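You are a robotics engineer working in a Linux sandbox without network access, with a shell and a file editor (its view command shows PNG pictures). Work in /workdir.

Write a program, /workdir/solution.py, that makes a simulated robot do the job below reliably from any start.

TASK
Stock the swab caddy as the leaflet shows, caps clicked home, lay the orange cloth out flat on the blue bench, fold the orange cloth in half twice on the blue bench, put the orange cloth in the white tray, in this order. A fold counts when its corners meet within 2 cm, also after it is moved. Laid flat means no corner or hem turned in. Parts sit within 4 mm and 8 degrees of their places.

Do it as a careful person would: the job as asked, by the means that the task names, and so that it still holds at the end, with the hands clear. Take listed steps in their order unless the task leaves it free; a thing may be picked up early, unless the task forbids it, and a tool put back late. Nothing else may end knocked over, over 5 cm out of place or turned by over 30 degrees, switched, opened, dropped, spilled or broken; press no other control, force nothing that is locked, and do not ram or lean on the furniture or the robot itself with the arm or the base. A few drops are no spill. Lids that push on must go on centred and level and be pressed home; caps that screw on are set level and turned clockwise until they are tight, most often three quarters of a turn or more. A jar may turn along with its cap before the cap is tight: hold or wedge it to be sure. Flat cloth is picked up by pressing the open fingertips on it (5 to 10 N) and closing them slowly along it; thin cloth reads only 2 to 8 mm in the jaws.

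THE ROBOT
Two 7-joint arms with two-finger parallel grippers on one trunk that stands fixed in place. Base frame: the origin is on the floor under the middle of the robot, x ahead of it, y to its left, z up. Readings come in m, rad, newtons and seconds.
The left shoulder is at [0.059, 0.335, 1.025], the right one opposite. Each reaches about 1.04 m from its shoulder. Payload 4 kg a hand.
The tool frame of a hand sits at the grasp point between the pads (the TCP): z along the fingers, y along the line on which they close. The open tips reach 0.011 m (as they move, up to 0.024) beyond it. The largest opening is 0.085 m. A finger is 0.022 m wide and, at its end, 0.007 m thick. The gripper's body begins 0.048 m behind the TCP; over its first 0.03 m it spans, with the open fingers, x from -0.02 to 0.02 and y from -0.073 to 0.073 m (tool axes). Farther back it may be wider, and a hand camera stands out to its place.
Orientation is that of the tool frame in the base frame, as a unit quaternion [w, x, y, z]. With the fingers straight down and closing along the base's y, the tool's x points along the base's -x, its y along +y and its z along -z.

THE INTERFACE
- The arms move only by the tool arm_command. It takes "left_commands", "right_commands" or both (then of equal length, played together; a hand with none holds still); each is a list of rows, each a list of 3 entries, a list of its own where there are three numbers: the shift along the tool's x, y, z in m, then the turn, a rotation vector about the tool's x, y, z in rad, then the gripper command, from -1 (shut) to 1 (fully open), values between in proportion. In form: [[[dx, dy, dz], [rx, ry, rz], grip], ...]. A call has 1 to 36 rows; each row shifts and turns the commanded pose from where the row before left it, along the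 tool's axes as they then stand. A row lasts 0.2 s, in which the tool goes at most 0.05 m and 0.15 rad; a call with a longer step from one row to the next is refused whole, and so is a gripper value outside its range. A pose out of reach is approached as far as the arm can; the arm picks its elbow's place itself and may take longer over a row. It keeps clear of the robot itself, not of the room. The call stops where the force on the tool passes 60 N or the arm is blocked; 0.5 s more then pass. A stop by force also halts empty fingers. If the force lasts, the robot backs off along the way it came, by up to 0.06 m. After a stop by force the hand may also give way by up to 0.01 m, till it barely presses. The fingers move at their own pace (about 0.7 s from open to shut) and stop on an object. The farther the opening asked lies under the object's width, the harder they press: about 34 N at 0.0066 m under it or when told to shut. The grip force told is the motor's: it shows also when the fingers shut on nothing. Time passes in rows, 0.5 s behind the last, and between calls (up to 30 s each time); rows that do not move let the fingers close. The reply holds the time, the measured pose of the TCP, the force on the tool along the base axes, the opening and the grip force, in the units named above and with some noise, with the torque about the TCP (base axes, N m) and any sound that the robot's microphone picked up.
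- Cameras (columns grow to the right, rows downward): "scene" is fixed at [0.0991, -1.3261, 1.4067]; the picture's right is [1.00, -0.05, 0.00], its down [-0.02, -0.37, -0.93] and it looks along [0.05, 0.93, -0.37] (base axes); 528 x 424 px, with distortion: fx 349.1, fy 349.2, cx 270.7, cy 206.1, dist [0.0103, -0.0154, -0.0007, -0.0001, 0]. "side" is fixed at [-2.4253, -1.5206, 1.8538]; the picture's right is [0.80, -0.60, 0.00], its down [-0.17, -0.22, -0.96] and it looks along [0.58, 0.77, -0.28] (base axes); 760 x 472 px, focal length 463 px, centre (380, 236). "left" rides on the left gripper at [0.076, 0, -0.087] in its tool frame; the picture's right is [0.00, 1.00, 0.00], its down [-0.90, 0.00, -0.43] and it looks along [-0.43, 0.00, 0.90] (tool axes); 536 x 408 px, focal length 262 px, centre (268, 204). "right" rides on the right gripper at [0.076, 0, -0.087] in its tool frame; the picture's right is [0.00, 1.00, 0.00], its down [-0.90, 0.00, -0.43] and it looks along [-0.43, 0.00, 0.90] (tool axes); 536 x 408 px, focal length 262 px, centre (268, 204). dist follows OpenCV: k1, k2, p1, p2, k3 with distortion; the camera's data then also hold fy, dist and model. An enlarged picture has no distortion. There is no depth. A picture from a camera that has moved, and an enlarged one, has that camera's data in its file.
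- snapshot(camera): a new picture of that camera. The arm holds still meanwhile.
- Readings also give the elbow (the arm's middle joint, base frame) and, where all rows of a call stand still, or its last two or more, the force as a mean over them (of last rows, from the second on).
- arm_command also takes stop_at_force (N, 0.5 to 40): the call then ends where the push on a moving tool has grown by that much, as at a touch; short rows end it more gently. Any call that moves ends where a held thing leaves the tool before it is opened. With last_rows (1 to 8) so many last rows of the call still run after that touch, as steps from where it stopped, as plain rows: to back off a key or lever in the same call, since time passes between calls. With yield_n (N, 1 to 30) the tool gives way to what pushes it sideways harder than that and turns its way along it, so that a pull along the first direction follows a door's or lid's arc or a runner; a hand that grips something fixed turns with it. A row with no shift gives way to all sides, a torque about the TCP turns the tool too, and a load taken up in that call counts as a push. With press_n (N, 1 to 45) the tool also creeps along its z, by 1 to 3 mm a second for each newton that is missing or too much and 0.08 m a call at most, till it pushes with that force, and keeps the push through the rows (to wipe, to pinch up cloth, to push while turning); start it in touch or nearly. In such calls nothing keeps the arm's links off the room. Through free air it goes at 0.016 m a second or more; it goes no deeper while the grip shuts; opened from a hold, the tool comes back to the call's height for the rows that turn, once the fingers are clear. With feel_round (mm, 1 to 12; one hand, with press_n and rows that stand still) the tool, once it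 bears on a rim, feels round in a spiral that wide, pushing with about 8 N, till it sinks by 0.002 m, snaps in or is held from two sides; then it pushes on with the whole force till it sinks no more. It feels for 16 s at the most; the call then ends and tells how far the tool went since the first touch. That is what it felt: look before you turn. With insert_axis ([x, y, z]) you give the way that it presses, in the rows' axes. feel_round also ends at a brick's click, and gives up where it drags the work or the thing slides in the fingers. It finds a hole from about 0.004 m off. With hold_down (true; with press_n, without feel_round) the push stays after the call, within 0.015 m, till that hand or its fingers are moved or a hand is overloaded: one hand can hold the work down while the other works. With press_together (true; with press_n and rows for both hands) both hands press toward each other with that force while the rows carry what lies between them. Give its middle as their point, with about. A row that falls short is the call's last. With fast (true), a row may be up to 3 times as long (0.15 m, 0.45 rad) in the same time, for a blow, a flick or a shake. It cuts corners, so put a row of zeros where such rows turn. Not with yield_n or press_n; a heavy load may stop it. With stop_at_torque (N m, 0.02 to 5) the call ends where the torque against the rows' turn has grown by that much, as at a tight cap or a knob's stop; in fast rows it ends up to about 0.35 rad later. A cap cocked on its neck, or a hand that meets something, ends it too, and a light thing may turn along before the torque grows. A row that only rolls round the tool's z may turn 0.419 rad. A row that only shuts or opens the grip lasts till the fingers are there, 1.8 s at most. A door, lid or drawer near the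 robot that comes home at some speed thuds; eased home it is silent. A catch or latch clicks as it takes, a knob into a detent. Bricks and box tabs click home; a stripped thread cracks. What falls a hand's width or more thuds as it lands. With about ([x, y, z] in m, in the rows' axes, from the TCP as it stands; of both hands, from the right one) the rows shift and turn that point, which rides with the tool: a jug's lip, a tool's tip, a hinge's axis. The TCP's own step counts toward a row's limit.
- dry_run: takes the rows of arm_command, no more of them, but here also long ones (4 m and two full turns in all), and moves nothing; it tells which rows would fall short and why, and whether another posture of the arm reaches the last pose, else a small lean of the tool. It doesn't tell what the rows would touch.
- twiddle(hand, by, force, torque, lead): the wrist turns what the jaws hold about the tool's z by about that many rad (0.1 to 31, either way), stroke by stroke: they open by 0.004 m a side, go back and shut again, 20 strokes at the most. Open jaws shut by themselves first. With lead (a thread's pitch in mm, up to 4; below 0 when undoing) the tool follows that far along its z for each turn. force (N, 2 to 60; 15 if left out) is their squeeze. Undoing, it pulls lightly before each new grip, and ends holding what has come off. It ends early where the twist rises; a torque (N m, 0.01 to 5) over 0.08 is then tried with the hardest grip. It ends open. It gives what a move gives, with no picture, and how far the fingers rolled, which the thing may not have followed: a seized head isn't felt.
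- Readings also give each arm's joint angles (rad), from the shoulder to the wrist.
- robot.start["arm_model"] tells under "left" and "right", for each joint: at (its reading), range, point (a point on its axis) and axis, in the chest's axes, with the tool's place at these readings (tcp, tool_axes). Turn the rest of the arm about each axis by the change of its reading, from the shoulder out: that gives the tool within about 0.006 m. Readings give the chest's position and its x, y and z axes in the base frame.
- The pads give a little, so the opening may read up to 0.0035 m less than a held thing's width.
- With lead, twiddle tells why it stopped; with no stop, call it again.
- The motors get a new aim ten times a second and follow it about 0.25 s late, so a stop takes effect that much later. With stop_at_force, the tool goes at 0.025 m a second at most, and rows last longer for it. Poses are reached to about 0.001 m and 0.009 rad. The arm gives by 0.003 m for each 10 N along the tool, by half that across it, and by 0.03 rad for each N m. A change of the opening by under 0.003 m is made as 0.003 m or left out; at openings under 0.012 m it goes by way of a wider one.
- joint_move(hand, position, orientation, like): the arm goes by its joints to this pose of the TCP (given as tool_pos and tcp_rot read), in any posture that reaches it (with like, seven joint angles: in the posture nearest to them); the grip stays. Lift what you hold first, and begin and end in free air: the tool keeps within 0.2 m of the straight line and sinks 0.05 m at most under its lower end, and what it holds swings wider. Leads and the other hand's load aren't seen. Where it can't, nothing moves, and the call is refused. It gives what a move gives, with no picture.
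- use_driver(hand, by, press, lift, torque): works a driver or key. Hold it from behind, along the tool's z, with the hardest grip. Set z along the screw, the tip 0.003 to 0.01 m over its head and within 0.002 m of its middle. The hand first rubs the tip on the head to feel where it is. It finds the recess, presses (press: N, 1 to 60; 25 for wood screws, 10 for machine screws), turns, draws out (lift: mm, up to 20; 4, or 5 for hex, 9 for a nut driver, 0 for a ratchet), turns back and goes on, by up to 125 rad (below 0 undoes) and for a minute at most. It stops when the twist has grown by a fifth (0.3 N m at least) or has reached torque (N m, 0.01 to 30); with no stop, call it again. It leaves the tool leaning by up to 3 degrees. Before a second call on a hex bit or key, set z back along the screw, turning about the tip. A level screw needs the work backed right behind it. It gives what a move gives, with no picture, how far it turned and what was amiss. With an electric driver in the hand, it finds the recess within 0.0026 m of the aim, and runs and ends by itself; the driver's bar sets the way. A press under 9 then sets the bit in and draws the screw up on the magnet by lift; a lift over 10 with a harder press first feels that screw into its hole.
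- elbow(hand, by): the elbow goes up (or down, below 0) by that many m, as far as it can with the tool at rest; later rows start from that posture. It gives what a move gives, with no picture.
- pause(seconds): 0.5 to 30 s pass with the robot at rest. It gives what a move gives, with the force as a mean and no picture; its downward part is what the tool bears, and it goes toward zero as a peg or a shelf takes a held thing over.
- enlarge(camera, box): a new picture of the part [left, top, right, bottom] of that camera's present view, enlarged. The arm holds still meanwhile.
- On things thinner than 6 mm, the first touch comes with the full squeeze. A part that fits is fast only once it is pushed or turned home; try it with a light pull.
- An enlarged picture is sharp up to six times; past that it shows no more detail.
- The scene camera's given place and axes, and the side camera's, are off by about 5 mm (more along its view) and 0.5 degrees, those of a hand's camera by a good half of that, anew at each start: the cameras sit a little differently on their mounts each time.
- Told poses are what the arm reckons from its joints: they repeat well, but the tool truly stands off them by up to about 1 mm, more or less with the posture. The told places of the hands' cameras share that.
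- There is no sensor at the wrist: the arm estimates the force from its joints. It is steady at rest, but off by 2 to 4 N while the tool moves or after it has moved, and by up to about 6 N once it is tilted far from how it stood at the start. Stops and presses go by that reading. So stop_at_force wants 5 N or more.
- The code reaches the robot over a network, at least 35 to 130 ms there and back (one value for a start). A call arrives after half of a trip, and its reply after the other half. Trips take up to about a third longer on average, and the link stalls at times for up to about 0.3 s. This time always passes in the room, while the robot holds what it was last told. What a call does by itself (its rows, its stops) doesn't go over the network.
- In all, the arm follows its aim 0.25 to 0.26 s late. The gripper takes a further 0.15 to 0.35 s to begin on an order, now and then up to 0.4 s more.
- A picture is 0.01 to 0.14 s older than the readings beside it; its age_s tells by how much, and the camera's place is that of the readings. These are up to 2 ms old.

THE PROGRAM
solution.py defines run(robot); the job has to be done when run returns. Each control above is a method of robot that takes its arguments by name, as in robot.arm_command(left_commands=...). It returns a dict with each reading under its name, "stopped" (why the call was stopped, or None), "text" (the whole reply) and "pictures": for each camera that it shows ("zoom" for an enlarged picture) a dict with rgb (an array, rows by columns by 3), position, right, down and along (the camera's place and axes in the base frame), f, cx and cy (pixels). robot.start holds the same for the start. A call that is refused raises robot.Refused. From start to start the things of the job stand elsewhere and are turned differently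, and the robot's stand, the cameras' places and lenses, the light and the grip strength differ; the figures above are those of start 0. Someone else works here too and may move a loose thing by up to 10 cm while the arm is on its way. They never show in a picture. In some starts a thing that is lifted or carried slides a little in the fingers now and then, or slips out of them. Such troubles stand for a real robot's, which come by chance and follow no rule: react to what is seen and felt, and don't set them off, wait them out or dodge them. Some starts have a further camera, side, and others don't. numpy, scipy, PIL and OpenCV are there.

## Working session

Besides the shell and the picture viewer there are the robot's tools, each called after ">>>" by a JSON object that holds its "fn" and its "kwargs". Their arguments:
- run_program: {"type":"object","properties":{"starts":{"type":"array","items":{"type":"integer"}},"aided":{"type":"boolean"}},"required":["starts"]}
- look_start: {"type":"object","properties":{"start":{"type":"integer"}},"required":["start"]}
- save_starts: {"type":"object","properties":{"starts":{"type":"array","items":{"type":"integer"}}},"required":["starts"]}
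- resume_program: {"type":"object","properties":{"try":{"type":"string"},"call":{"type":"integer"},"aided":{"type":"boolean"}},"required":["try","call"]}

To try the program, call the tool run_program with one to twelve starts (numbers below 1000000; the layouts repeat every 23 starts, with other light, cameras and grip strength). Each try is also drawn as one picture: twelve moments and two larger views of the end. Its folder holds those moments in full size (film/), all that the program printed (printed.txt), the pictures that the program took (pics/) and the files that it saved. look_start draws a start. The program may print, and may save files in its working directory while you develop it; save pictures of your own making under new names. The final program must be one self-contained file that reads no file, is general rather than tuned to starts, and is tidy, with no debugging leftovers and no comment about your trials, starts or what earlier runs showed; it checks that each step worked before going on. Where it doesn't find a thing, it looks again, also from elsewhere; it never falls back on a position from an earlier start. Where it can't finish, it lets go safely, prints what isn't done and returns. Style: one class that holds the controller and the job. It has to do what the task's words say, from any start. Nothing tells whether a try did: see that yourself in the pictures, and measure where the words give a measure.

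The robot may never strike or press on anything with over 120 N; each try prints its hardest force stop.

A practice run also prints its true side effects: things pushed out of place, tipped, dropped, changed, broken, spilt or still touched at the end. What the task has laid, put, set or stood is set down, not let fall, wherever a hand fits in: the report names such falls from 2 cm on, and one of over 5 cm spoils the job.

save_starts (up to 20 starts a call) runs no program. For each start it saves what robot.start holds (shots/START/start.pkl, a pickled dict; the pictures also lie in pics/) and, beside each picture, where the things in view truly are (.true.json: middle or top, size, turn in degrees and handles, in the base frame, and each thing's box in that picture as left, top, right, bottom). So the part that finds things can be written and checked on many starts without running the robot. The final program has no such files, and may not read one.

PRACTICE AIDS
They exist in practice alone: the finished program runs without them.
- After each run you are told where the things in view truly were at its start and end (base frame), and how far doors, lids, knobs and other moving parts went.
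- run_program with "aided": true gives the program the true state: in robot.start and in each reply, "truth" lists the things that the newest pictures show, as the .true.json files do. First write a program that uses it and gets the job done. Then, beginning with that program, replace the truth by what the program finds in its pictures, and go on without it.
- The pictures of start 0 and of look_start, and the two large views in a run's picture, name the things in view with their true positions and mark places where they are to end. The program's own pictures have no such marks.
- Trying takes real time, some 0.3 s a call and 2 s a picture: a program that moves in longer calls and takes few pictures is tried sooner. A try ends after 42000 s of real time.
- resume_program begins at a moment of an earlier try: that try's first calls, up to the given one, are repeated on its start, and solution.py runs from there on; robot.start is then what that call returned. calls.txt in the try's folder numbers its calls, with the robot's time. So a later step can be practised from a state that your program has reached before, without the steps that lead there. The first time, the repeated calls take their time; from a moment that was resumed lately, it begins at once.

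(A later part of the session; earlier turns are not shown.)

```bash
cd /workdir && cat src/1_geometry.py src/3_cloth.py
```

```text
"""Stocks the swab caddy, lays the orange cloth flat, folds it twice and puts it in the tray."""
from types import SimpleNamespace

import cv2
import numpy as np
from scipy import ndimage
from scipy.optimize import least_squares
from scipy.spatial.transform import Rotation

STEPS = ("stock the swab caddy", "lay the cloth flat", "fold it once", "fold it again", "put it in the tray")
HANDS = ("left", "right")
SIDE = {"left": 1.0, "right": -1.0}
UP = np.array([0.0, 0.0, 1.0])
FINGERS_DOWN = Rotation.from_euler("x", np.pi)
ELBOW_UP = [-0.1, 0.5, -0.6, 1.4, 0.3, 1.1, -0.5]
WRIST_FLIPPED = [-0.8, 0.5, -1.3, 1.7, -2.6, -1.2, 1.0]
ELBOW_SWING = 30
WRIST_BEHIND_TCP = 0.3095
WRIST_REACH = 0.722
CAMERA_IN_TOOL = np.array([0.076, 0.0, -0.087])
CAMERA_PITCH = 25.5
FULL_OPENING = 0.085
TOUCH_FORCE = 6.0


class Unfinished(Exception):
    """A step that could not be completed."""


class Setback(Exception):
    """A move with the cloth that went wrong, after which the cloth is put down and looked at anew."""


# ---------------------------------------------------------------- geometry

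def heading(degrees):
    angle = np.radians(degrees)
    return np.stack([np.cos(angle), np.sin(angle)], -1)


def bearing(vector):
    return float(np.degrees(np.arctan2(vector[1], vector[0])))


def length(vector):
    return np.linalg.norm(vector, axis=-1)


def unit(vector):
    return vector / (length(vector)[..., None] + 1e-12)


def at_height(xy, z):
    xy = np.asarray(xy, float)[..., :2]
    return np.concatenate([xy, np.broadcast_to(z, xy.shape[:-1])[..., None]], -1)


def grid(xs, ys):
    return np.stack(np.meshgrid(xs, ys, indexing="ij"), -1).reshape(-1, 2)


def ramp(value, low, high):
    return np.clip((value - low) / (high - low), 0.0, 1.0)


def attitude(spin, lean=0.0, toward=None):
    """A hand's attitude: its spin about the vertical and the lean of its fingers along x and y, in degrees."""
    return np.r_[spin, lean * heading(spin if toward is None else toward)]


def spin_along(direction, hand="left", flipped=False):
    """The spin that turns the camera's side of the hand this way, within what the wrist can turn."""
    least = -40 if flipped else -205
    return SIDE[hand] * ((SIDE[hand] * bearing(direction) - least) % 360 + least)


def turned(vector, degrees):
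    c, s = heading(degrees)
    return np.asarray(vector)[..., :2] @ [[c, s], [-s, c]]


def angle_between(first, second):
    return (bearing(second) - bearing(first) + 180) % 360 - 180


def rotation_of(angles):
    lean = Rotation.from_rotvec([angles[2], -angles[1], 0.0], degrees=True)
    return lean * Rotation.from_euler("z", angles[0], degrees=True) * FINGERS_DOWN


def attitude_of(rotation):
    fingers = rotation.apply(UP)
    lean = np.degrees(np.arctan2(length(fingers[:2]), -fingers[2])) * heading(bearing(fingers))
    upright = Rotation.from_rotvec([lean[1], -lean[0], 0.0], degrees=True).inv() * rotation
    return np.r_[bearing(upright.apply([1.0, 0.0, 0.0])), lean]


def shoulder(hand):
    return np.array([0.059, 0.335 * SIDE[hand], 1.025])


def overreach(hand, position, angles):
    """By how much this pose lies beyond the arm's reach; below zero if it is within."""
    return length(position - WRIST_BEHIND_TCP * rotation_of(angles).apply(UP) - shoulder(hand)) - WRIST_REACH


def within_reach(hand, position, angles):
    """This pose, with the fingers leaned outward as far as the arm needs to reach it."""
    outward = np.r_[0.0, unit((position - shoulder(hand))[:2])]
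    trials = [angles + extra * outward for extra in range(0, 60, 2)]
    return position, next((trial for trial in trials if overreach(hand, position, trial) < -0.005), trials[-1])


def fingertip_depth(opening):
    """How far the fingertips stand beyond the TCP at this opening."""
    return np.sqrt(0.0575 ** 2 - (opening / 2 - 0.0057) ** 2) - 0.033


def fingertips_at(spot, angles):
    """The pose in which the lowest edge of the shut fingertips lies on this spot."""
    rotation = rotation_of(angles)
    edge = -0.011 * np.clip(10 * rotation.apply([1.0, 0.0, 0.0])[2], -1, 1)
    return spot - rotation.apply([edge, 0.0, fingertip_depth(0.0)]), angles


def hand_points(opening):
    """Points on the fingers, the gripper's body and its camera, in the tool frame."""
    half, tip = opening / 2, fingertip_depth(opening)
    profile = np.array([(0.011, half + 0.0075, tip), (0.011, half + 0.0075, tip - 0.018),
                        (0.011, half + 0.014, tip - 0.022), (0.0135, half + 0.016, tip - 0.037),
                        (0.0135, half + 0.031, tip - 0.048), (0.02, 0.069, -0.068), (0.02, 0.069, -0.09)])
    points = []
    for x, y, z in np.linspace(profile[:-1], profile[1:], 4).reshape(-1, 3):
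        ys = np.linspace(half if z > tip - 0.045 else 0.0, y, 3)
        points.append(at_height(grid([-x, 0.0, x], np.r_[ys, -ys]), z))
    for z in np.arange(-0.07, -0.32, -0.025):
        points.append(at_height((0.04 if z > -0.14 else 0.05) * heading(np.arange(0, 360, 30)), z))
    for z in (-0.11, -0.077):
        points.append(at_height(grid([0.056, 0.076, 0.096], np.linspace(-0.045, 0.045, 5)), z))
    return np.concatenate(points)


def clearance(points, obstacles):
    """The least distance of these points from upright cylinders, given as rows of x, y, radius and top."""
    beside = length(points[:, None, :2] - obstacles[:, :2]) - obstacles[:, 2]
    return np.maximum(beside, points[:, 2:] - obstacles[:, 3]).min()


def viewpoint(target, angles, distance, row):
    """The TCP position from which a hand's camera sees the target at this distance and picture row."""
    pitch = np.radians(CAMERA_PITCH) + np.arctan((row - 204) / 262)
    return target - rotation_of(angles).apply(CAMERA_IN_TOOL + distance * np.array([-np.sin(pitch), 0, np.cos(pitch)]))


# ---------------------------------------------------------------- pictures

def view_of(picture, mount):
    """A picture with its camera's place, corrected by the shift and turn of the camera on its mount."""
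    axes = np.array([picture["right"], picture["down"], picture["along"]], float).T
    return SimpleNamespace(
        picture=picture, rgb=picture["rgb"], f=picture["f"], centre=np.array([picture["cx"], picture["cy"]]),
        position=np.array(picture["position"]) + axes @ mount[:3],
        axes=axes @ Rotation.from_rotvec(mount[3:]).as_matrix())


def project(view, points):
    local = (np.asarray(points) - view.position) @ view.axes
    return view.centre + view.f * local[..., :2] / np.maximum(local[..., 2:], 1e-3)


def on_plane(view, pixels, z):
    rays = at_height((np.asarray(pixels, float) - view.centre) / view.f, 1.0) @ view.axes.T
    return view.position + rays * ((z - view.position[2]) / rays[..., 2])[..., None]


def sample(view, image, points):
    """The image's values where these points show; nan outside it."""
    if image.ndim == 3:
        return np.stack([sample(view, image[..., c], points) for c in range(image.shape[2])], -1)
    pixels = project(view, points) - 0.5
    return ndimage.map_coordinates(image, [pixels[..., 1], pixels[..., 0]], np.float32, order=1, cval=np.nan)


def above_fingers(view):
    """A mask of the picture's rows that the hand's own fingers never cover."""
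    rows = (np.arange(view.rgb.shape[0]) - view.centre[1]) / view.f < 0.12
    return np.repeat(rows[:, None], view.rgb.shape[1], 1)


# ---------------------------------------------------------------- the cloth and the tray

CLOTH_SIDE = 0.3
OUTLINE_STEP = 0.002
CORNER_HOLD = 0.04
PINCH_OPENING = 0.036
FINGER_HALF = 0.011
OVERHANG = 0.017
MARGIN = 0.025
COMB = ((-0.11, 0.1, 5), (0.0, 0.08, 5), (0.12, 0.08, 8))
LAY_IN = np.array([(0.06, 0.2, 45), (0.07, 0.147, 45), (0.027, 0.1, 45), (-0.008, 0.055, 40), (-0.024, 0.02, 35)])
EDGE_LEAN = 55
EDGE_OPENING = 0.05
TRAY_HALF = (0.11, 0.105)
TRAY_HEIGHT = 0.025


def cross(a, b):
    return a[..., 0] * b[..., 1] - a[..., 1] * b[..., 0]


def orange_mask(rgb):
    r, g, b = np.moveaxis(cv2.GaussianBlur(np.float32(rgb), (0, 0), 0.8) + 1, -1, 0)
    return (r > 1.25 * b) & (r > 80) & (g - b > 0.12 * (r - b)) & ((g - b < 0.7 * (r - b)) | (r > 245))


def outline_of(view, mask, z):
    """The outline of the mask's largest patch on this plane, anticlockwise in even steps, or None."""
    contours = cv2.findContours(cv2.morphologyEx(np.uint8(mask), cv2.MORPH_OPEN, np.ones((2, 2))),
                                cv2.RETR_EXTERNAL, cv2.CHAIN_APPROX_NONE)[0]
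    contour = max(contours, key=cv2.contourArea, default=[])
    if len(contour) < 60:
        return None
    points = on_plane(view, ndimage.gaussian_filter1d(contour[:, 0] + 0.0, 1.0, axis=0, mode="wrap"), z)[:, :2]
    points = points if area_of(points) > 0 else points[::-1]
    run = np.r_[0.0, np.cumsum(length(np.roll(points, -1, 0) - points))]
    steps = np.arange(0.0, run[-1], OUTLINE_STEP)
    return np.stack([np.interp(steps, run[:-1], points[:, axis], period=run[-1]) for axis in (0, 1)], -1)


def area_of(outline):
    return cross(outline, np.roll(outline, -1, 0)).sum() / 2


def centre_of(outline):
    ahead = np.roll(outline, -1, 0)
    return cross(outline, ahead) @ (outline + ahead) / (6 * area_of(outline))


def find_corners(outline):
    """The outline's outward corners, each with its index, tip, inward direction and angle."""
    ahead, behind = (unit(np.roll(outline, -steps, 0) - outline) for steps in (10, -10))
    angles = np.degrees(np.arctan2(cross(ahead, behind), (ahead * behind).sum(1))) % 360
    corners = []
    for index in np.flatnonzero((angles == ndimage.minimum_filter1d(angles, 21, mode="wrap")) & (angles < 140)):
        edges = [np.take(outline, index + way * np.arange(4, 28), 0, mode="wrap") for way in (1, -1)]
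        ways = [unit(edge[12:].mean(0) - edge[:12].mean(0)) for edge in edges]
        corners.append(SimpleNamespace(index=index, tip=outline[index], inward=unit(ways[0] + ways[1]),
                                       angle=angle_between(*ways) % 360))
    return [corner for corner in corners if corner.angle < 150]


def find_sides(outline):
    """The outline's long straight sides: their ends in anticlockwise order, inward bearing and how like a hem each is."""
    vertices = cv2.approxPolyDP(np.float32(outline), 0.012, True)[:, 0]
    spans = np.roll(vertices, -1, 0) - vertices
    sides = []
    for index in np.flatnonzero(length(spans) > 0.12):
        along, inward = turned(outline - vertices[index], -bearing(spans[index])).T
        share = along / length(spans[index])
        points = outline[(np.abs(share - 0.5) < 0.42) & (np.abs(inward) < 0.02)]
        axis = np.linalg.svd(points - points.mean(0), full_matrices=False)[2][0]
        way = axis * np.sign(axis @ spans[index])
        run = (outline[(np.abs(share - 0.5) < 0.6) & (np.abs(inward) < 0.025)] - points.mean(0)) @ way
        turns = [abs(angle_between(spans[index + step - 1], spans[(index + step) % len(spans)]) - 90) for step in (0, 1)]
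        sides.append(SimpleNamespace(
            ends=points.mean(0) + np.outer([run.min(), run.max()], way), way=bearing(turned(way, 90)), length=np.ptp(run),
            flaw=abs(np.ptp(run) - CLOTH_SIDE) + 0.001 * np.minimum(turns, 30).sum() + 3 * cross(points, way).std()))
    return sides


def side_facing(sides, way):
    """The side whose inward bearing is nearest to this one."""
    side = max(sides, key=lambda side: heading(side.way) @ heading(way), default=None)
    if side is None or heading(side.way) @ heading(way) < 0.5:
        raise Setback("the cloth has no straight side there")
    return side


def fit_rectangle(outline):
    """The corners of the least rectangle round an outline, anticlockwise from the near left one."""
    box = np.float64(cv2.boxPoints(cv2.minAreaRect(np.float32(outline))))
    box = box if area_of(box) > 0 else box[::-1]
    return np.roll(box, -np.argmax(box[:, 1] - box[:, 0]), 0)


def shows_bench(view, points):
    r, g, b = np.moveaxis(sample(view, view.rgb, points), -1, 0)
    return (b > 1.1 * r) & (b > g) & (b > 90)


def find_bench_edge(view, bench):
    """The x at which the blue top begins."""
    xs = np.arange(0.35, 0.8, 0.002)
    blue = shows_bench(view, at_height(grid(xs, np.linspace(-0.3, 0.3, 31)), bench)).reshape(len(xs), -1).mean(1)
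    return xs[np.argmax(np.cumsum(0.3 - blue))] + 0.002


def fit_corners(outline):
    """Where the lines along the outline's four sides meet, in the order of the corners of its rectangle."""
    box = fit_rectangle(outline)
    marks = np.linspace(box, np.roll(box, -1, 0), 6)[[1, 4]]
    starts, ends = outline[length(marks[..., None, :] - outline).argmin(-1)]
    ways, before = ends - starts, np.roll(ends - starts, 1, 0)
    return starts + ways * (cross(np.roll(starts, 1, 0) - starts, before) / (cross(ways, before) + 1e-12))[:, None]


def gaps_to(outline, points):
    return length(points[..., None, :] - outline).min(-1)


def curled_corners(outline):
    """Which corners of the open cloth fall short of where its sides meet."""
    return np.flatnonzero(gaps_to(outline, fit_corners(outline)) > 0.0075)


def has_shape(outline, folds, slack=0.0):
    """Whether the outline is that of the cloth halved so many times, with nothing turned in or sticking out."""
    corners = fit_corners(outline)
    border = np.linspace(corners, np.roll(corners, -1, 0), 12)
    halved = np.array([folds > 0, folds > 0, folds > 1, folds > 1])
    misses = np.sort(length(border[-1] - border[0])) - (CLOTH_SIDE - 0.002) / (1 + halved)
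    return ((np.abs(misses) < np.where(halved, 0.012, 0.017) + slack / 3).all()
            and gaps_to(outline, border).max() < 0.014 + slack)


def is_packet(outline):
    """Whether the outline is that of the cloth folded twice, also where it does not lie level."""
    box = fit_rectangle(outline)
    return area_of(outline) > 0.2 * CLOTH_SIDE ** 2 and length(box - np.roll(box, 1, 0)).max() < CLOTH_SIDE / 2 + 0.025


def find_tray(view, bench):
    """The tray's pose (x, y, height of its rim and yaw) where the picture shows it pale on blue, or None."""
    r, _, b = np.moveaxis(np.float32(view.rgb) + 1, -1, 0)
    tint = np.where(above_fingers(view) & ~orange_mask(view.rgb), r / b, np.nan)
    step, z = 0.003, bench + TRAY_HEIGHT
    xs, ys, ticks = np.arange(0.4, 1.1, step), np.arange(-0.7, 0.1, step), step * np.arange(-60, 61)
    plan = sample(view, tint, at_height(grid(xs, ys), z)).reshape(len(xs), -1)
    blue = np.nanpercentile(plan, 30)
    pale = np.float32(np.nan_to_num(2 * ramp((plan - blue) / (1 - blue), 0.35, 0.65) - 1))
    best_score, best = 0.45, None
    for yaw in np.arange(0, 180, 3):
        beyond = (np.abs(turned(grid(ticks, ticks), -yaw)) - TRAY_HALF).max(1).reshape(len(ticks), -1)
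        kernel = np.float32(-np.sign(beyond) * (np.abs(beyond) < 0.012))
        scores = cv2.filter2D(pale, -1, kernel / np.abs(kernel).sum(), borderType=cv2.BORDER_CONSTANT)
        row, column = np.unravel_index(scores.argmax(), scores.shape)
        if scores.max() > best_score:
            best_score, best = scores.max(), np.array([xs[row], ys[column], z, yaw])
    return best
```

```bash
cd /workdir && cat src/4_robot.py src/9_end.py src/dev.py x_cl.py x1.py x_fail.py; cat s.sh fs.py
```

```text
class Job:
    """The controller of both arms and the job that they do."""

    def __init__(self, robot):
        self.robot = robot
        self.state = robot.start
        self.opening = {hand: FULL_OPENING for hand in HANDS}
        self.mount = {hand: np.zeros(6) for hand in HANDS}
        self.steps_done = 0
        self.clicked = False
        self.caddy = None
        self.grey = None
        self.bench = None
        self.loose = []
        self.holders = []
        self.stocked = []
        self.held = None
        self.tray = None
        self.front = None
        self.lead = 0.0
        self.flipped = dict.fromkeys(HANDS, False)

    # ------------------------------------------------------------ moving

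    def pose(self, hand):
        w, x, y, z = self.state[hand + "_tcp_rot"]
        spin, *lean = attitude_of(Rotation.from_quat([x, y, z, w]))
        return np.array(self.state[hand + "_tool_pos"]), np.r_[spin_along(heading(spin), hand, self.flipped[hand]), lean]

    def row(self, hand, shift=(0, 0, 0), turn=(0, 0, 0)):
        grip = float(np.clip(2 * self.opening[hand] / FULL_OPENING - 1, -1, 1))
        return [[float(value) for value in shift], [float(value) for value in turn], grip]

    def play(self, rows, **options):
        """Plays the rows of one or both hands; False if the call was stopped."""
        for first in range(0, len(next(iter(rows.values()))), 36):
            commands = {hand + "_commands": rows[hand][first:first + 36] for hand in rows}
            self.state = self.robot.arm_command(**commands, **options)
            self.clicked = self.clicked or "snap" in str(self.state.get("heard"))
            if self.state["stopped"]:
                return False
        return True

    def move_both(self, *stages, step=0.04, **options):
        """Moves through stages, each of which gives some hands a position and an attitude."""
        poses = {hand: self.pose(hand) for stage in stages for hand in stage}
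        rows = {hand: [] for hand in poses}
        for stage in stages:
            goals = {**poses, **stage}
            count = max(max(length(np.subtract(goals[hand][0], poses[hand][0])) / step,
                            length(goals[hand][1] - poses[hand][1]) / min(7.5, 250 * step), 1) for hand in poses)
            count = int(np.ceil(count))
            for hand in poses:
                shift = np.subtract(goals[hand][0], poses[hand][0]) / count
                turns = [rotation_of(angles) for angles in np.linspace(poses[hand][1], goals[hand][1], count + 1)]
                rows[hand] += [self.row(hand, before.inv().apply(shift), (before.inv() * after).as_rotvec())
                               for before, after in zip(turns, turns[1:])]
            poses = goals
        return self.play(rows, **options)

    def reach(self, *stages, **options):
        """Moves through stages one by one; a setback if a hand does not get there or the cloth that it holds slips."""
        holding = [hand for hand in HANDS if self.has_cloth(hand)]
        for stage in stages:
            for hand, (_, angles) in stage.items():
                if max(length(angles[1:]), length(self.pose(hand)[1][1:])) > 28:
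                    self.splay(hand)
            for _ in range(2):
                self.move_both(stage, **options)
                if not all(self.has_cloth(hand) for hand in holding):
                    raise Setback("the cloth slipped")
                if all(length(self.pose(hand)[0] - position) < 0.008 for hand, (position, _) in stage.items()):
                    break
            else:
                raise Setback("a hand did not get to its place")

    def splay(self, hand):
        """Swings the elbow outward, so that the wrist does not pass through straight as the fingers lean forward."""
        position, angles = self.pose(hand)
        line = unit(position - WRIST_BEHIND_TCP * rotation_of(angles).apply(UP) - shoulder(hand))
        arm, top = (way - (way @ line) * line for way in (self.state[hand + "_elbow"] - shoulder(hand), UP))
        drop = arm[2] - heading(ELBOW_SWING)[0] * length(arm) * length(top)
        if drop > 0.012 and SIDE[hand] * np.cross(arm, top) @ line > 0:
            self.state = self.robot.elbow(hand=hand, by=-float(drop))

    def move(self, hand, *poses, **options):
        return self.move_both(*[{hand: pose} for pose in poses], **options)

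    def shift(self, hand, offset, **options):
        position, angles = self.pose(hand)
        return self.move(hand, (position + offset, angles), **options)

    def feel(self, hand, position, angles, force=TOUCH_FORCE):
        """Moves slowly toward a pose; False if the hand met something on the way."""
        return self.move(hand, (position, angles), step=0.005, stop_at_force=force)

    def travel(self, hand, position, angles, over):
        """Goes to a pose by way of a height that clears whatever stands on the bench."""
        here, now = self.pose(hand)
        way = [within_reach(hand, at_height(point, over), turn)
               for point, turn in ((here, now), (position, angles)) if point[2] < over - 0.005]
        return self.move(hand, *way, (position, angles))

    def set_opening(self, hands, opening):
        self.opening.update({hand: opening for hand in hands})
        self.play({hand: [self.row(hand)] for hand in hands})

    def get_ready(self, hand, flipped=False):
        """Brings the hand before its shoulder, its camera ahead or, with the wrist flipped, outward."""
        position, angles = [0.48, 0.3 * SIDE[hand], 1.02], attitude(60 * SIDE[hand] * flipped, 10, 0)
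        x, y, z, w = rotation_of(angles).as_quat().tolist()
        for _ in range(2):
            try:
                self.state = self.robot.joint_move(hand=hand, position=position, orientation=[w, x, y, z],
                                                   like=WRIST_FLIPPED if flipped else ELBOW_UP)
                self.flipped[hand] = flipped
                return
            except self.robot.Refused:
                self.move(hand, (position + 0.05 * UP, angles))

    def park(self, *hands, flipped=True):
        """Takes the hands up and back before their shoulders."""
        poses = {hand: self.pose(hand) for hand in hands}
        low = {hand: within_reach(hand, at_height(position, self.bench + 0.22), angles)
               for hand, (position, angles) in poses.items() if position[2] < self.bench + 0.2}
        if low:
            self.move_both(low)
        for hand in hands:
            self.get_ready(hand, flipped)

    # ------------------------------------------------------------ looking

    def look(self, hand, target=None, radius=None):
        """A picture from the hand at rest, enlarged around the target if there is one."""
        self.state = self.robot.pause(seconds=0.5)
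        if target is None:
            return view_of(self.robot.snapshot(camera=hand)["pictures"][hand], self.mount[hand])
        position, angles = self.pose(hand)
        local = rotation_of(angles).inv().apply(target - position) - CAMERA_IN_TOOL
        c, s = heading(CAMERA_PITCH)
        depth = local @ [-s, 0, c]
        half = np.clip(262 * radius / depth, 34, 204) * np.array([536 / 408, 1])
        middle = np.clip([268, 204] + 262 * np.array([local[1], local @ [-c, 0, -s]]) / depth, half, [536, 408] - half)
        box = [int(round(value)) for value in np.r_[middle - half, middle + half]]
        return view_of(self.robot.enlarge(camera=hand, box=box)["pictures"]["zoom"], self.mount[hand])


    # ------------------------------------------------------------ the job

    def give_up(self):
        """Sets down whatever the hands still hold."""
        self.put_down()
        for hand in HANDS:
            if self.opening[hand] == 0 and self.state[hand + "_opening"] > 0.005:
                position, angles = self.pose(hand)
                self.feel(hand, at_height(position, self.bench), angles)
                self.release(hand)

    def run(self):
        try:
            self.stock_caddy()
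            self.do_cloth()
        except (Unfinished, self.robot.Refused) as reason:
            print(f"Not done: {', '.join(STEPS[self.steps_done:])} ({reason})")
            self.give_up()
        if self.bench is not None:
            self.park(*HANDS)


def run(robot):
    Job(robot).run()


# ======================= development harness =======================
import pickle as _pk, sys as _sys, time as _time, functools as _ft, traceback as _tb
np.set_printoptions(precision=4, suppress=True, linewidth=200)
_LOG = open('log.txt', 'w', buffering=1)
_STACK = []
def _fmt(v):
    if isinstance(v, SimpleNamespace):
        if hasattr(v, 'rgb'): return '<view>'
        return '{' + ' '.join(f'{k}={_fmt(x)}' for k, x in vars(v).items()) + '}'
    if isinstance(v, np.ndarray): return np.array2string(v, precision=4).replace('\n', '') if v.size < 13 else f'<{v.shape}>'
    if isinstance(v, (tuple, list)): return '(' + ', '.join(map(_fmt, v)) + ')' if len(v) < 13 else f'<{len(v)} items>'
    if isinstance(v, dict): return '<pic>' if 'rgb' in v else '{' + ' '.join(f'{k}:{_fmt(x)}' for k, x in v.items()) + '}'
    if isinstance(v, (float, np.floating)): return f'{v:.4g}'
    if callable(v): return '<f>'
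    return str(v)
def note(*a): print('  ' * len(_STACK) + ' '.join(map(_fmt, a)), file=_LOG)
class _Proxy:
    def __init__(s, robot): s._r = robot; s.start = robot.start; s.Refused = robot.Refused; s.n = DEV.get('first', 0); s.truth = robot.start.get('truth'); s.job = None
    def __getattr__(s, name):
        def call(**k):
            r = getattr(s._r, name)(**k); s.n += 1
            if r.get('truth'): s.truth = r['truth']
            if name in ('snapshot', 'enlarge'):
                p = r['pictures']['zoom' if name == 'enlarge' else k['camera']]; tag = '%04d_%s' % (s.n, _STACK[-1] if _STACK else 'top')
                _pk.dump(dict(pic=p, truth=r.get('truth'), cam=k['camera'], job={a: b for a, b in vars(s.job).items() if a != 'robot' and a != 'state'}, state={a: b for a, b in s.job.state.items() if a != 'pictures'}), open(tag + '.pkl', 'wb'))
                note('#%d' % s.n, 'pic', tag); DEV.get('on_pic', lambda *a: 0)(s, r)
            elif name != 'pause' and 'time' in r:
                hs = [h for h in HANDS if h + '_commands' in k or k.get('hand') == h]
                note('#%d' % s.n, 't%.1f' % r['time'], *['%s %s F%s op %.4f' % (h[0], r[h + '_tool_pos'], r[h + '_force'], r[h + '_opening']) for h in hs],
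                     *['%s=%s' % (a, _fmt(b)) for a, b in k.items() if a in ('stop_at_force', 'press_n', 'feel_round')], ('STOP ' + r['stopped'][:70]) if r['stopped'] else '', ('HEARD ' + str(r['heard'])) if r.get('heard') else '', *['SHORT ' + l[:6] + l[l.find('(row'):][:110] for l in r['text'].split('\n') if 'out of reach' in l or 'fell short' in l], *(['Q' + str(np.round(r[h + '_joint angles'], 1)) for h in hs] if DEV.get('joints') else []))
            return r
        return call
def _trace(f, name):
    @_ft.wraps(f)
    def g(*a, **k):
        note('>', name, *[x for x in a if not isinstance(x, Job)]); _STACK.append(name)
        try: r = f(*a, **k)
        finally: _STACK.pop()
        note('<', name, r); DEV.get('after_' + name, lambda *a: 0)(r, *a); return r
    return g
def _trace1(f, name):
    def g(*a, **k):
        r = f(*a, **k); note('=', name, [x for x in a if isinstance(x, (str, bool))], r); return r
    return g
DEV = {}
def _install():
    quiet = {'pose', 'row', 'play', 'move', 'move_both', 'shift', 'feel', 'travel', 'set_opening', 'look', 'seat', 'obstacles', 'hold_position', 'room', 'holds', 'note_grip', 'tell_colours', 'cloth_mask', 'cloth_outline', 'has_cloth', 'park','lane','fingertips','abreast','plan_pair', 'pinch_angles', 'run', '__init__'} | DEV.get('quiet', set())
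    for n, f in list(vars(Job).items()):
        if callable(f) and n not in quiet: setattr(Job, n, _trace(f, n))
    for n in ['fit_caddy', 'find_part', 'find_rim', 'find_held'] + DEV.get('loud', []): globals()[n] = _trace1(globals()[n], n)
def run(robot):
    _install(); p = _Proxy(robot); job = Job(p); p.job = job
    try: DEV.get('main', Job.run)(job)
    except Exception:
        note(_tb.format_exc())
def C(job, tag='', snap=None):
    if snap: job.robot.snapshot(camera=snap)
    for t in job.robot.truth or []:
        if t['name']=='orange cloth':
            note('TRUE',tag,str(np.round(np.array(t['own_corners'])*1000-[0,0,740]).astype(int).tolist()).replace(' ',''),'open',t['lies_open'],'top',round(t['top_z']*1000-740), {k:v for k,v in t.items() if k not in ('name','centre','corners','top_z','own_corners','lies_open','box')} or '')
            return np.array(t['own_corners'])
def adopt(job):
    for h in HANDS: job.opening[h]=job.state[h+'_opening'] if job.state[h+'_grip_force']<5 else 0.0
    job.bench=0.74
def shot(job,hand,target,radius,tag):
    _STACK.append(tag); v=job.look(hand,np.array(target),radius); _STACK.pop(); return C(job,tag)
def pairs(c,P):
    note('PAIRS',*['%.0f/%.0f'%(1000*length((c[i]-c[j])[:2]),1000*length(c[i]-c[j])) for i,j in P])
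def sides(job,c,tag,ks):
    job.park(*HANDS)
    for k in ks:
        h='right' if c[k][1]<0 else 'left'; a=attitude(-40*SIDE[h],50); tg=at_height(c[k],0.75)
        job.move(h,within_reach(h,viewpoint(tg,a,0.3,130),a)); shot(job,h,tg,0.06,tag); job.park(h)
def pretend(job,stocked=True):
    job.bench=0.74; job.caddy=np.array([.81,.29,.782,0.]); job.stocked=list(LEAFLET) if stocked else []; job.holders=[(np.array([-0.21,-0.086]),0.076),(np.array([-0.21,-0.032]),0.076)]
def after_see(o,job):
    c=C(job,'seen')
    if c is not None and o is not None and has_shape(o,2): pairs(c,ALL)
    if o is not None:
        b=fit_corners(o); note('NOTE area %.3f'%(area_of(o)/0.09),'sides',np.round(1000*length(b-np.roll(b,-1,0))),'gaps',np.round([1000*length(o-q).min() for q in b]),'front %.3f lane %.3f'%(job.front,job.lane()))
DEV.update(after_see_cloth=after_see)
DEV.update(after_see_beside=lambda o,job,h: C(job,'beside'), quiet={'splay','overview','beyond_tray','do_cloth','jaw','reach','draw','lift','note_tray','release'})
ALL=[(0,1),(2,3),(0,3),(1,2),(0,2),(1,3)]
def sc(job,tag,box=[350,165,450,265]):
    _STACK.append(tag); job.robot.enlarge(camera='scene',box=box); _STACK.pop(); return C(job,tag)

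_Sb=Setback.__init__
def _sb(self,*a): note('NOTE Setback',*a); _Sb(self,*a)
Setback.__init__=_sb
IDS={(0.5101, 0.1865, 1.0454, 0.4216, -0.1838, 1.0893): 0, (0.5081, 0.192, 1.0263, 0.4986, -0.2157, 1.0568): 1, (0.4884, 0.2381, 1.0351, 0.4951, -0.2249, 1.0229): 2, (0.3061, 0.5735, 1.1005, 0.499, -0.215, 1.0318): 3, (0.5261, 0.2808, 1.0385, 0.4893, -0.2364, 1.042): 4, (0.4816, 0.2514, 1.0156, 0.5088, -0.1908, 1.0381): 5, (0.4861, 0.243, 1.0594, 0.4345, -0.1501, 1.0552): 6, (0.3941, 0.6636, 1.0091, 0.5035, -0.2037, 1.0389): 7, (0.3974, 0.6621, 1.0046, 0.4277, -0.1688, 1.1019): 8, (0.4955, 0.2249, 1.0406, 0.4908, -0.2336, 1.0464): 9, (0.5017, 0.2082, 1.026, 0.4361, -0.1441, 1.0892): 10, (0.3979, 0.6606, 1.0113, 0.4348, -0.1499, 1.0968): 11, (0.5142, 0.1761, 1.0363, 0.5181, -0.1644, 1.0109): 12, (0.5093, 0.1905, 1.0414, 0.4242, -0.1774, 1.0872): 13, (0.307, 0.5763, 1.0956, 0.4311, -0.159, 1.0645): 14, (0.3087, 0.574, 1.0751, 0.4944, -0.2261, 1.0462): 15, (0.4263, 0.171, 1.0967, 0.4306, -0.1607, 1.0721): 16, (0.4841, 0.2458, 1.0231, 0.4274, -0.1703, 1.0811): 17, (0.3978, 0.6614, 1.0033, 0.5035, -0.2052, 1.0534): 18, (0.3974, 0.662, 1.0116, 0.4274, -0.1701, 1.1001): 19, (0.3101, 0.5728, 1.0569, 0.5165, -0.1694, 1.0205): 20, (0.4953, 0.2233, 1.0289, 0.4266, -0.1717, 1.0628): 21, (0.3064, 0.5764, 1.0611, 0.5076, -0.1949, 1.0124): 22}
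_ID=[]
def ID(job):
    return IDS[min(IDS,key=lambda k:length(np.subtract(k,job.robot.start['left_tool_pos']+job.robot.start['right_tool_pos'])))]
DROPS={0:{'swab':0.25,'cap':0.7},7:{'tube':0.15,'brush':0.8},8:{'spray':0.6,'vial':0.8,'torch':0.8}}
FAIL={2:('fold0',['left']),3:('fold1',['right']),6:('put',['left','right']),10:('put',['right']),4:('after1',),12:('after0',)}
DEV['quiet']|={'over_tray','way_into_tray'}
PH=[None]
_fold,_put,_draw,_shape=Job.fold,Job.put_away,Job.draw,has_shape
def fold(job,o,n):
    PH[0]='fold%d'%n; r=_fold(job,o,n); PH[0]='after%d'%n; PH.append(job); return r
def put(job,o): PH[0]='put'; return _put(job,o)
def draw(job,chord,*points,**k):
    f=FAIL.get(ID(job))
    if f and f[0]==PH[0]:
        del FAIL[ID(job)]; _draw(job,chord,*points[:2],**k); job.set_opening(f[1],0.03); job.play({h:[job.row(h)]*3 for h in f[1]}); job.set_opening(f[1],0.0); raise Setback('made to slip')
    return _draw(job,chord,*points,**k)
_lf=Job.shake_out
def has_shape(o,n,slack=0.0):
    if len(PH)>1 and FAIL.get(ID(PH[1]),[0])[0]==PH[0]: return False
    return _shape(o,n,slack)
def shake(job,o):
    if str(PH[0]).startswith('after'): FAIL.pop(ID(job),None)
    return _lf(job,o)
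Job.fold,Job.put_away,Job.draw,Job.shake_out=fold,put,draw,shake
#!/bin/bash
# s.sh RUN [starts...]: one line per look
for d in runs/$1*; do echo "== ${d#runs/}"; grep -hE "SHORT|STOP|TRUE seen|PAIRS|Error|NOTE (Set|area)|^> (lay|fold|smo|put_a|shake|centre)|^  > (open_up|hang|shake)|Unfinished:" $d/log.txt | grep -v "stop_at_force" | sed -E 's/^ +//; s/  +/ /g; s/front.*//; s/TRUE seen //; s/NOTE //; s/<\([0-9]+, 2\)>//; s/hang \[.*/hang/; s/^(#[0-9]+) .*(SHORT|STOP)/\1 \2/; s/\. / /g; s/\.\]/]/g; s/> //; s/area [0-9.]+ sides //; s/lay_flat//' | if [ -z "$FULL" ]; then sed -E 's/^\[\[.*\]\] open/[[/'; else cat; fi | cut -c1-100 | awk '{ if ($0 ~ /^\[\[/) printf "\n%s", $0; else if (length($0)>1) printf " | %s", $0 }' | sed 's/^\[\[ //'; echo; done
# fold statistics: sight error and landing error of the held corners
import re
from tl import *
for d in sorted(glob.glob(f'runs/{sys.argv[1]}*')):
    L=open(d+'/log.txt').read()
    for m in re.finditer(r'^> fold \S+ \S+ (\d)\n(.*?)^< fold',L,re.S|re.M):
        b=m.group(2); pics=re.findall(r'pic (\d+_sight_tip)',b); tips=[np.fromstring(x,sep=' ') for x in re.findall(r'< sight_tip \[(.*?)\]',b)]
        if len(pics)<4: continue
        cs=lambda f:np.array([t for t in ld(f)['truth'] if t['name']=='orange cloth'][0]['own_corners'])*1000-[0,0,740]
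        a=cs(f'{d}/{pics[3]}.pkl'); nxt=[f for f in sorted(glob.glob(d+'/*see_cloth.pkl')) if f.split('/')[-1]>pics[3]][0]; e=cs(nxt)
        hi=sorted(np.flatnonzero(a[:,2]>40),key=lambda k:-a[k,1]); lo=sorted(np.flatnonzero(a[:,2]<40),key=lambda k:-a[k,1])
        if len(hi)!=2: print(d,'odd',a); continue
        f=int(m.group(1)); se=[1000*tips[2+k]-a[lo[k],:2] for k in (0,1)] if not f else [1000*tips[3]-a[lo,:2].mean(0)]
        print(d[5:].ljust(12),f,'depth %.1f'%(1000*float(re.search(r'< take_hem (\S+)',b).group(1))),'held x,z',*[a[k,[0,2]].round().astype(int) for k in hi],'sight',*np.round(se).astype(int),'low moved',*[np.round(e[k]-a[k])[:2].astype(int) for k in lo],'top-low',*[np.round(e[h]-e[l]).astype(int) for h,l in zip(hi,lo)])
```

```bash
cd /workdir && cat tl.py x_drop.py x_fail.py sh.py; for r in 066 068 069; do python3 fs.py $r; done 2>&1 | cut -c1-200
```

```text
import sys,pickle,glob,time; sys.path.insert(0,'src')
from lib import *
np.set_printoptions(precision=3,suppress=True,linewidth=190)
def ld(f):
    d=pickle.load(open(f,'rb')); d['view']=view_of(d['pic'],d['job']['mount'][d['cam']] if d['cam'] in HANDS else np.zeros(6)); return d
def sheet(ims,cols,scale=1,out='v/m.png'):
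    h=max(i.shape[0] for i in ims); w=max(i.shape[1] for i in ims); ims=[np.pad(i,((0,h-i.shape[0]),(0,w-i.shape[1]),(0,0))) for i in ims]
    ims+=[np.zeros_like(ims[0])]*(-len(ims)%cols)
    M=np.vstack([np.hstack(ims[i:i+cols]) for i in range(0,len(ims),cols)])
    cv2.imwrite(out,cv2.resize(M[...,::-1],None,fx=scale,fy=scale,interpolation=cv2.INTER_AREA))
def label(im,t):
    im=im.copy(); cv2.putText(im,t,(3,16),0,0.55,(0,0,0),3); cv2.putText(im,t,(3,16),0,0.55,(255,255,0),1); return im
def hide_caddy(v,m,caddy=np.array([.81,.29,.782,0])):
    pts=np.concatenate([from_caddy(caddy,grid([-.045,.045],[-.105,.105]))+dz*UP for dz in (0.005,-0.036)]); m=np.uint8(m)
    cv2.fillConvexPoly(m,cv2.convexHull(np.int32(project(v,pts))),0); return m
def draw_corners(v,o,cs,z=0.742,truth=None):
    im=v.rgb.copy(); cv2.polylines(im,[np.int32(project(v,at_height(o,z)))],True,(255,0,255),1)
    for c in cs:
        p=np.int32(project(v,at_height(c.tip,z))); cv2.line(im,p,np.int32(project(v,at_height(c.tip+0.02*c.inward,z))),(0,0,255),1)
        cv2.putText(im,'%.0f'%c.angle,p+[-10,-4],0,0.45,(0,0,0),1)
    for t in truth or []:
        for k,q in enumerate(t.get('own_corners',[])):
            p=np.int32(project(v,q)); cv2.circle(im,p,3,(255,0,0),-1); cv2.putText(im,str(k),p+[4,12],0,0.45,(200,0,0),1)
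    return im

_carry=Job.carry
def carry(job,hand,thing,foot,angles):
    share=DROPS.get(ID(job),{}).pop(thing.kind,None)
    if share is None: return _carry(job,hand,thing,foot,angles)
    here,now=job.pose(hand); position=foot-rotation_of(angles).apply(job.held[0]); z=max(here[2]+0.07,position[2])
    job.move(hand,(at_height(here,z),now),(at_height(here+share*(position-here),z),now+share*(angles-now)),step=0.025)
    job.opening[hand]=PARTS[thing.kind].width+0.006; job.play({hand:[job.row(hand)]*4}); job.set_opening([hand],0.0)
    note('NOTE dropped',thing.kind)
    return False
Job.carry=carry
def after_survey(r,job,*a):
    for t in job.robot.truth or []:
        if t.get('tilt',0)>20: note('TRUE lying',t['name'],t['centre'],t['yaw'],t['tilt'])
    for th in job.loose:
        if th.lying: note('NOTE found',th.kind,th.foot+PARTS[th.kind].length/2*th.axis,round(bearing(th.axis)),th.score)
def main(job):
    if ID(job) in DROPS: job.stock_caddy(); job.park(*HANDS)
    else: pretend(job,False); adopt(job); job.do_cloth(); job.park(*HANDS)
DEV.update(main=main,after_survey=after_survey); DEV['quiet']|={'best_hold','is_free'}
PH=[None]
_fold,_put,_draw,_shape=Job.fold,Job.put_away,Job.draw,has_shape
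def fold(job,o,n):
    PH[0]='fold%d'%n; r=_fold(job,o,n); PH[0]='after%d'%n; PH.append(job); return r
def put(job,o): PH[0]='put'; return _put(job,o)
def draw(job,chord,*points,**k):
    f=FAIL.get(ID(job))
    if f and f[0]==PH[0]:
        del FAIL[ID(job)]; _draw(job,chord,*points[:2],**k); job.set_opening(f[1],0.03); job.play({h:[job.row(h)]*3 for h in f[1]}); job.set_opening(f[1],0.0); raise Setback('made to slip')
    return _draw(job,chord,*points,**k)
_lf=Job.shake_out
def has_shape(o,n,slack=0.0):
    if len(PH)>1 and FAIL.get(ID(PH[1]),[0])[0]==PH[0]: return False
    return _shape(o,n,slack)
def shake(job,o):
    if str(PH[0]).startswith('after'): FAIL.pop(ID(job),None)
    return _lf(job,o)
Job.fold,Job.put_away,Job.draw,Job.shake_out=fold,put,draw,shake
import sys; from tl import *
run=sys.argv[1]; cols=int(sys.argv[2]); sc=float(sys.argv[3]); fs=sorted(glob.glob(f'runs/{run}*/*.pkl'))
if len(sys.argv)>4: fs=[f for f in fs if int(sys.argv[4])<=int(f.split('/')[-1][:4])<=int(sys.argv[5])]
if len(sys.argv)>6: fs=[f for f in fs if any(k in f.split('/')[-1] for k in sys.argv[6].split(','))]
ims=[]
for f in fs:
    d=ld(f); v=d['view']; im=v.rgb
    if 'see_cloth' in f or 'sight_corner' in f or 'see_beside' in f:
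        o=outline_of(v,hide_caddy(v,orange_mask(v.rgb)),0.742)
        if o is not None: im=draw_corners(v,o,find_corners(o),truth=d['truth'])
    ims.append(label(im[:260] if 'see_cloth' in f or 'see_beside' in f else im,f.split('_start')[1][:-4]))
sheet(ims,cols,sc)
066_start12  0 depth 18.4 held x,z [613 100] [613  99] sight [-2 -1] [-1  0] low moved [-1  0] [-4  0] top-low [-9 -3  2] [-2 -2  2]
066_start12  1 depth 15.2 held x,z [616  94] [614  98] sight [-2 -2] low moved [0 0] [0 0] top-low [ 0 -2  1] [-4  0  6]
066_start18  0 depth 15.5 held x,z [615  99] [617  97] sight [-1 -1] [ 5 -3] low moved [-7  0] [0 0] top-low [-2  1  3] [-2  2  1]
066_start18  1 depth 17.0 held x,z [615  97] [614 100] sight [-4 -2] low moved [-6  1] [-5  1] top-low [-2  1  2] [-5  5  6]
066_start22  0 depth 18.6 held x,z [612  99] [614  97] sight [-4 -3] [-3 -8] low moved [-3  1] [-2  0] top-low [-2 -3 11] [ 0 -1  2]
066_start22  1 depth 18.7 held x,z [609 102] [609 101] sight [-3 -4] low moved [-4  0] [-4  0] top-low [-2  3 12] [-4  2  2]
066_start5   0 depth 19.1 held x,z [615  97] [616  97] sight [-5  2] [0 0] low moved [-1  0] [-2  0] top-low [-3 -2  2] [ 2 -1  1]
066_start5   1 depth 19.1 held x,z [622  86] [612 101] sight [-2  0] low moved [-1  0] [-1  0] top-low [ 3 -2  0] [-11   0  16]
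066_start7   0 depth 22.8 held x,z [617 102] [619  99] sight [-4  3] [1 1] low moved [-5  0] [ 4 -1] top-low [0 2 1] [-6  4  1]
066_start7   1 depth 22.5 held x,z [615 103] [617 100] sight [-5 -2] low moved [0 0] [0 0] top-low [-1 -3  4] [-6  3  2]
066_start9   0 depth 14.7 held x,z [613  98] [615  98] sight [ 1 -2] [ 0 -3] low moved [-7  0] [-3  0] top-low [-1 -3  2] [ 1 -3  1]
066_start9   1 depth 14.0 held x,z [615  98] [616  98] sight [ 0 -1] low moved [-1 -1] [-1  0] top-low [-2 -2  1] [ 2 -3  6]
068_start12  0 depth 16.4 held x,z [615  97] [613  99] sight [-2  1] [-2  1] low moved [-2 -1] [-8 -2] top-low [-2  0  2] [0 1 2]
068_start12  1 depth 15.3 held x,z [617  93] [614  98] sight [-3 -2] low moved [-1  0] [-1  0] top-low [ 5 -9  2] [-2 -4  5]
068_start18  0 depth 16.1 held x,z [615  99] [617  97] sight [-1  0] [ 4 -4] low moved [-6  2] [0 1] top-low [-2  0  3] [-1  0  1]
068_start18  1 depth 12.0 held x,z [616  97] [617  97] sight [0 0] low moved [0 0] [0 0] top-low [-5  4  2] [-2  3  6]
068_start22  0 depth 17.1 held x,z [611  99] [614  97] sight [-3 -3] [-3 -9] low moved [-4  0] [-1  0] top-low [-5 -1  9] [-5 -1  1]
068_start22  1 depth 16.4 held x,z [614  96] [614  97] sight [-2 -5] low moved [-1 -1] [ 0 -1] top-low [-2  4  3] [ 0  2 12]
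068_start5   0 depth 18.0 held x,z [614  99] [616  99] sight [-5  2] [0 0] low moved [-1  0] [-5  0] top-low [-9 -5  2] [ 0 -2  2]
068_start5   1 depth 17.8 held x,z [618  95] [619  95] sight [ 1 -2] low moved [-2 -1] [-2 -1] top-low [ 1 -3  2] [ 6 -8  6]
068_start7   0 depth 23.6 held x,z [616 102] [618 101] sight [-5  1] [ 2 -1] low moved [-5  0] [1 0] top-low [2 4 6] [-5  4  1]
068_start7   1 depth 21.9 held x,z [616 103] [619  99] sight [-9 -1] low moved [0 0] [ 0 -1] top-low [-9  4  7] [-10   8   2]
068_start9   0 depth 14.0 held x,z [616  94] [614  99] sight [3 2] [-5  1] low moved [-3 -1] [-3 -1] top-low [0 4 2] [-10   5   3]
068_start9   1 depth 12.9 held x,z [618  96] [616 100] sight [-3 -3] low moved [-2  0] [-2  0] top-low [ 0 -7  1] [-4 -1  5]
069_start1   0 depth 10.9 held x,z [613  96] [620  91] sight [-2  2] [0 1] low moved [-8  1] [1 1] top-low [0 0 1] [-2  0  2]
069_start1   1 depth 16.4 held x,z [614  98] [615  98] sight [-5 -1] low moved [-1 -1] [0 0] top-low [ 3 -6  0] [1 0 5]
069_start10  0 depth 24.4 held x,z [615 103] [617 101] sight [-3 -1] [-5 -5] low moved [0 1] [2 0] top-low [-15  -4   2] [-10  -3   2]
runs/069_start10 odd [[ 574.  -96.    1.]
 [ 568.  -60.    2.]
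 [ 598.   21.    5.]
 [ 618. -100.  100.]]
069_start10  0 depth 24.7 held x,z [616 101] [617 101] sight [-3 -1] [-5 -4] low moved [-1  0] [-2  1] top-low [-3 -3  1] [ 1 -1  1]
069_start10  1 depth 22.7 held x,z [616 101] [618 101] sight [-6 -6] low moved [-1  0] [-1  0] top-low [-2 -1  2] [ 0 -4  4]
069_start12  0 depth 17.7 held x,z [614  98] [612 100] sight [-3 -2] [0 0] low moved [-1  0] [-4  0] top-low [-6 -4  2] [ 1 -2  1]
069_start15  0 depth 21.3 held x,z [619 101] [618 101] sight [1 2] [ 2 -3] low moved [-3  0] [0 0] top-low [1 1 3] [-1  3  1]
069_start15  1 depth 19.9 held x,z [616 104] [618 100] sight [-6 -3] low moved [0 0] [0 0] top-low [-22   6   2] [-22   9   0]
069_start3   0 depth 12.4 held x,z [611 101] [623  88] sight [-4 -3] [ 1 -5] low moved [-8  2] [-1  0] top-low [-9 -7  3] [ 8 -8  2]
runs/069_start3 odd [[ 618. -132.    2.]
 [ 729.  131.    5.]
 [ 494.  107.    7.]
 [ 497. -181.   -1.]]
069_start3   1 depth 15.6 held x,z [615  97] [618  94] sight [0 0] low moved [-1  0] [ 0 -1] top-low [0 4 6] [4 1 6]
069_start4   0 depth 21.1 held x,z [615 100] [615  99] sight [-3  1] [2 0] low moved [-1  0] [-1  0] top-low [-4 -3  3] [ 3 -2  2]
069_start4   1 depth 18.1 held x,z [626  85] [614 102] sight [-5 -1] low moved [0 0] [-1  0] top-low [-7  4 -2] [-19   6  12]
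069_start4   0 depth 17.9 held x,z [614 101] [614 101] sight [-3  2] [-1  0] low moved [-7 -1] [-4  0] top-low [-1 -2  3] [1 0 2]
069_start4   1 depth 18.2 held x,z [615  98] [616  98] sight [-3 -2] low moved [ 0 -1] [-1 -1] top-low [-3  1  3] [-1  2  2]
069_start5   0 depth 17.6 held x,z [613  99] [616  97] sight [-11  -1] [ 1 -4] low moved [0 0] [0 0] top-low [-16  -6   2] [ 1 -7  1]
069_start5   1 depth 17.5 held x,z [615  96] [617  94] sight [ 1 -3] low moved [ 1 -2] [ 0 -2] top-low [-3  6  0] [4 0 6]
069_start6   0 depth 18.4 held x,z [615  97] [616  97] sight [-1  1] [ 2 -2] low moved [-2  0] [0 1] top-low [2 1 2] [0 3 2]
069_start6   1 depth 16.0 held x,z [612 100] [614  97] sight [-9 -1] low moved [0 0] [0 0] top-low [-9  9  2] [-10  10   2]
069_start6   0 depth 17.4 held x,z [615  96] [615  97] sight [0 2] [ 1 -2] low moved [-5  1] [-1  0] top-low [7 1 1] [2 3 2]
069_start6   1 depth 19.0 held x,z [613 101] [614  99] sight [-8 -1] low moved [-2  0] [-2  0] top-low [-3 10  3] [-5  7  2]
```

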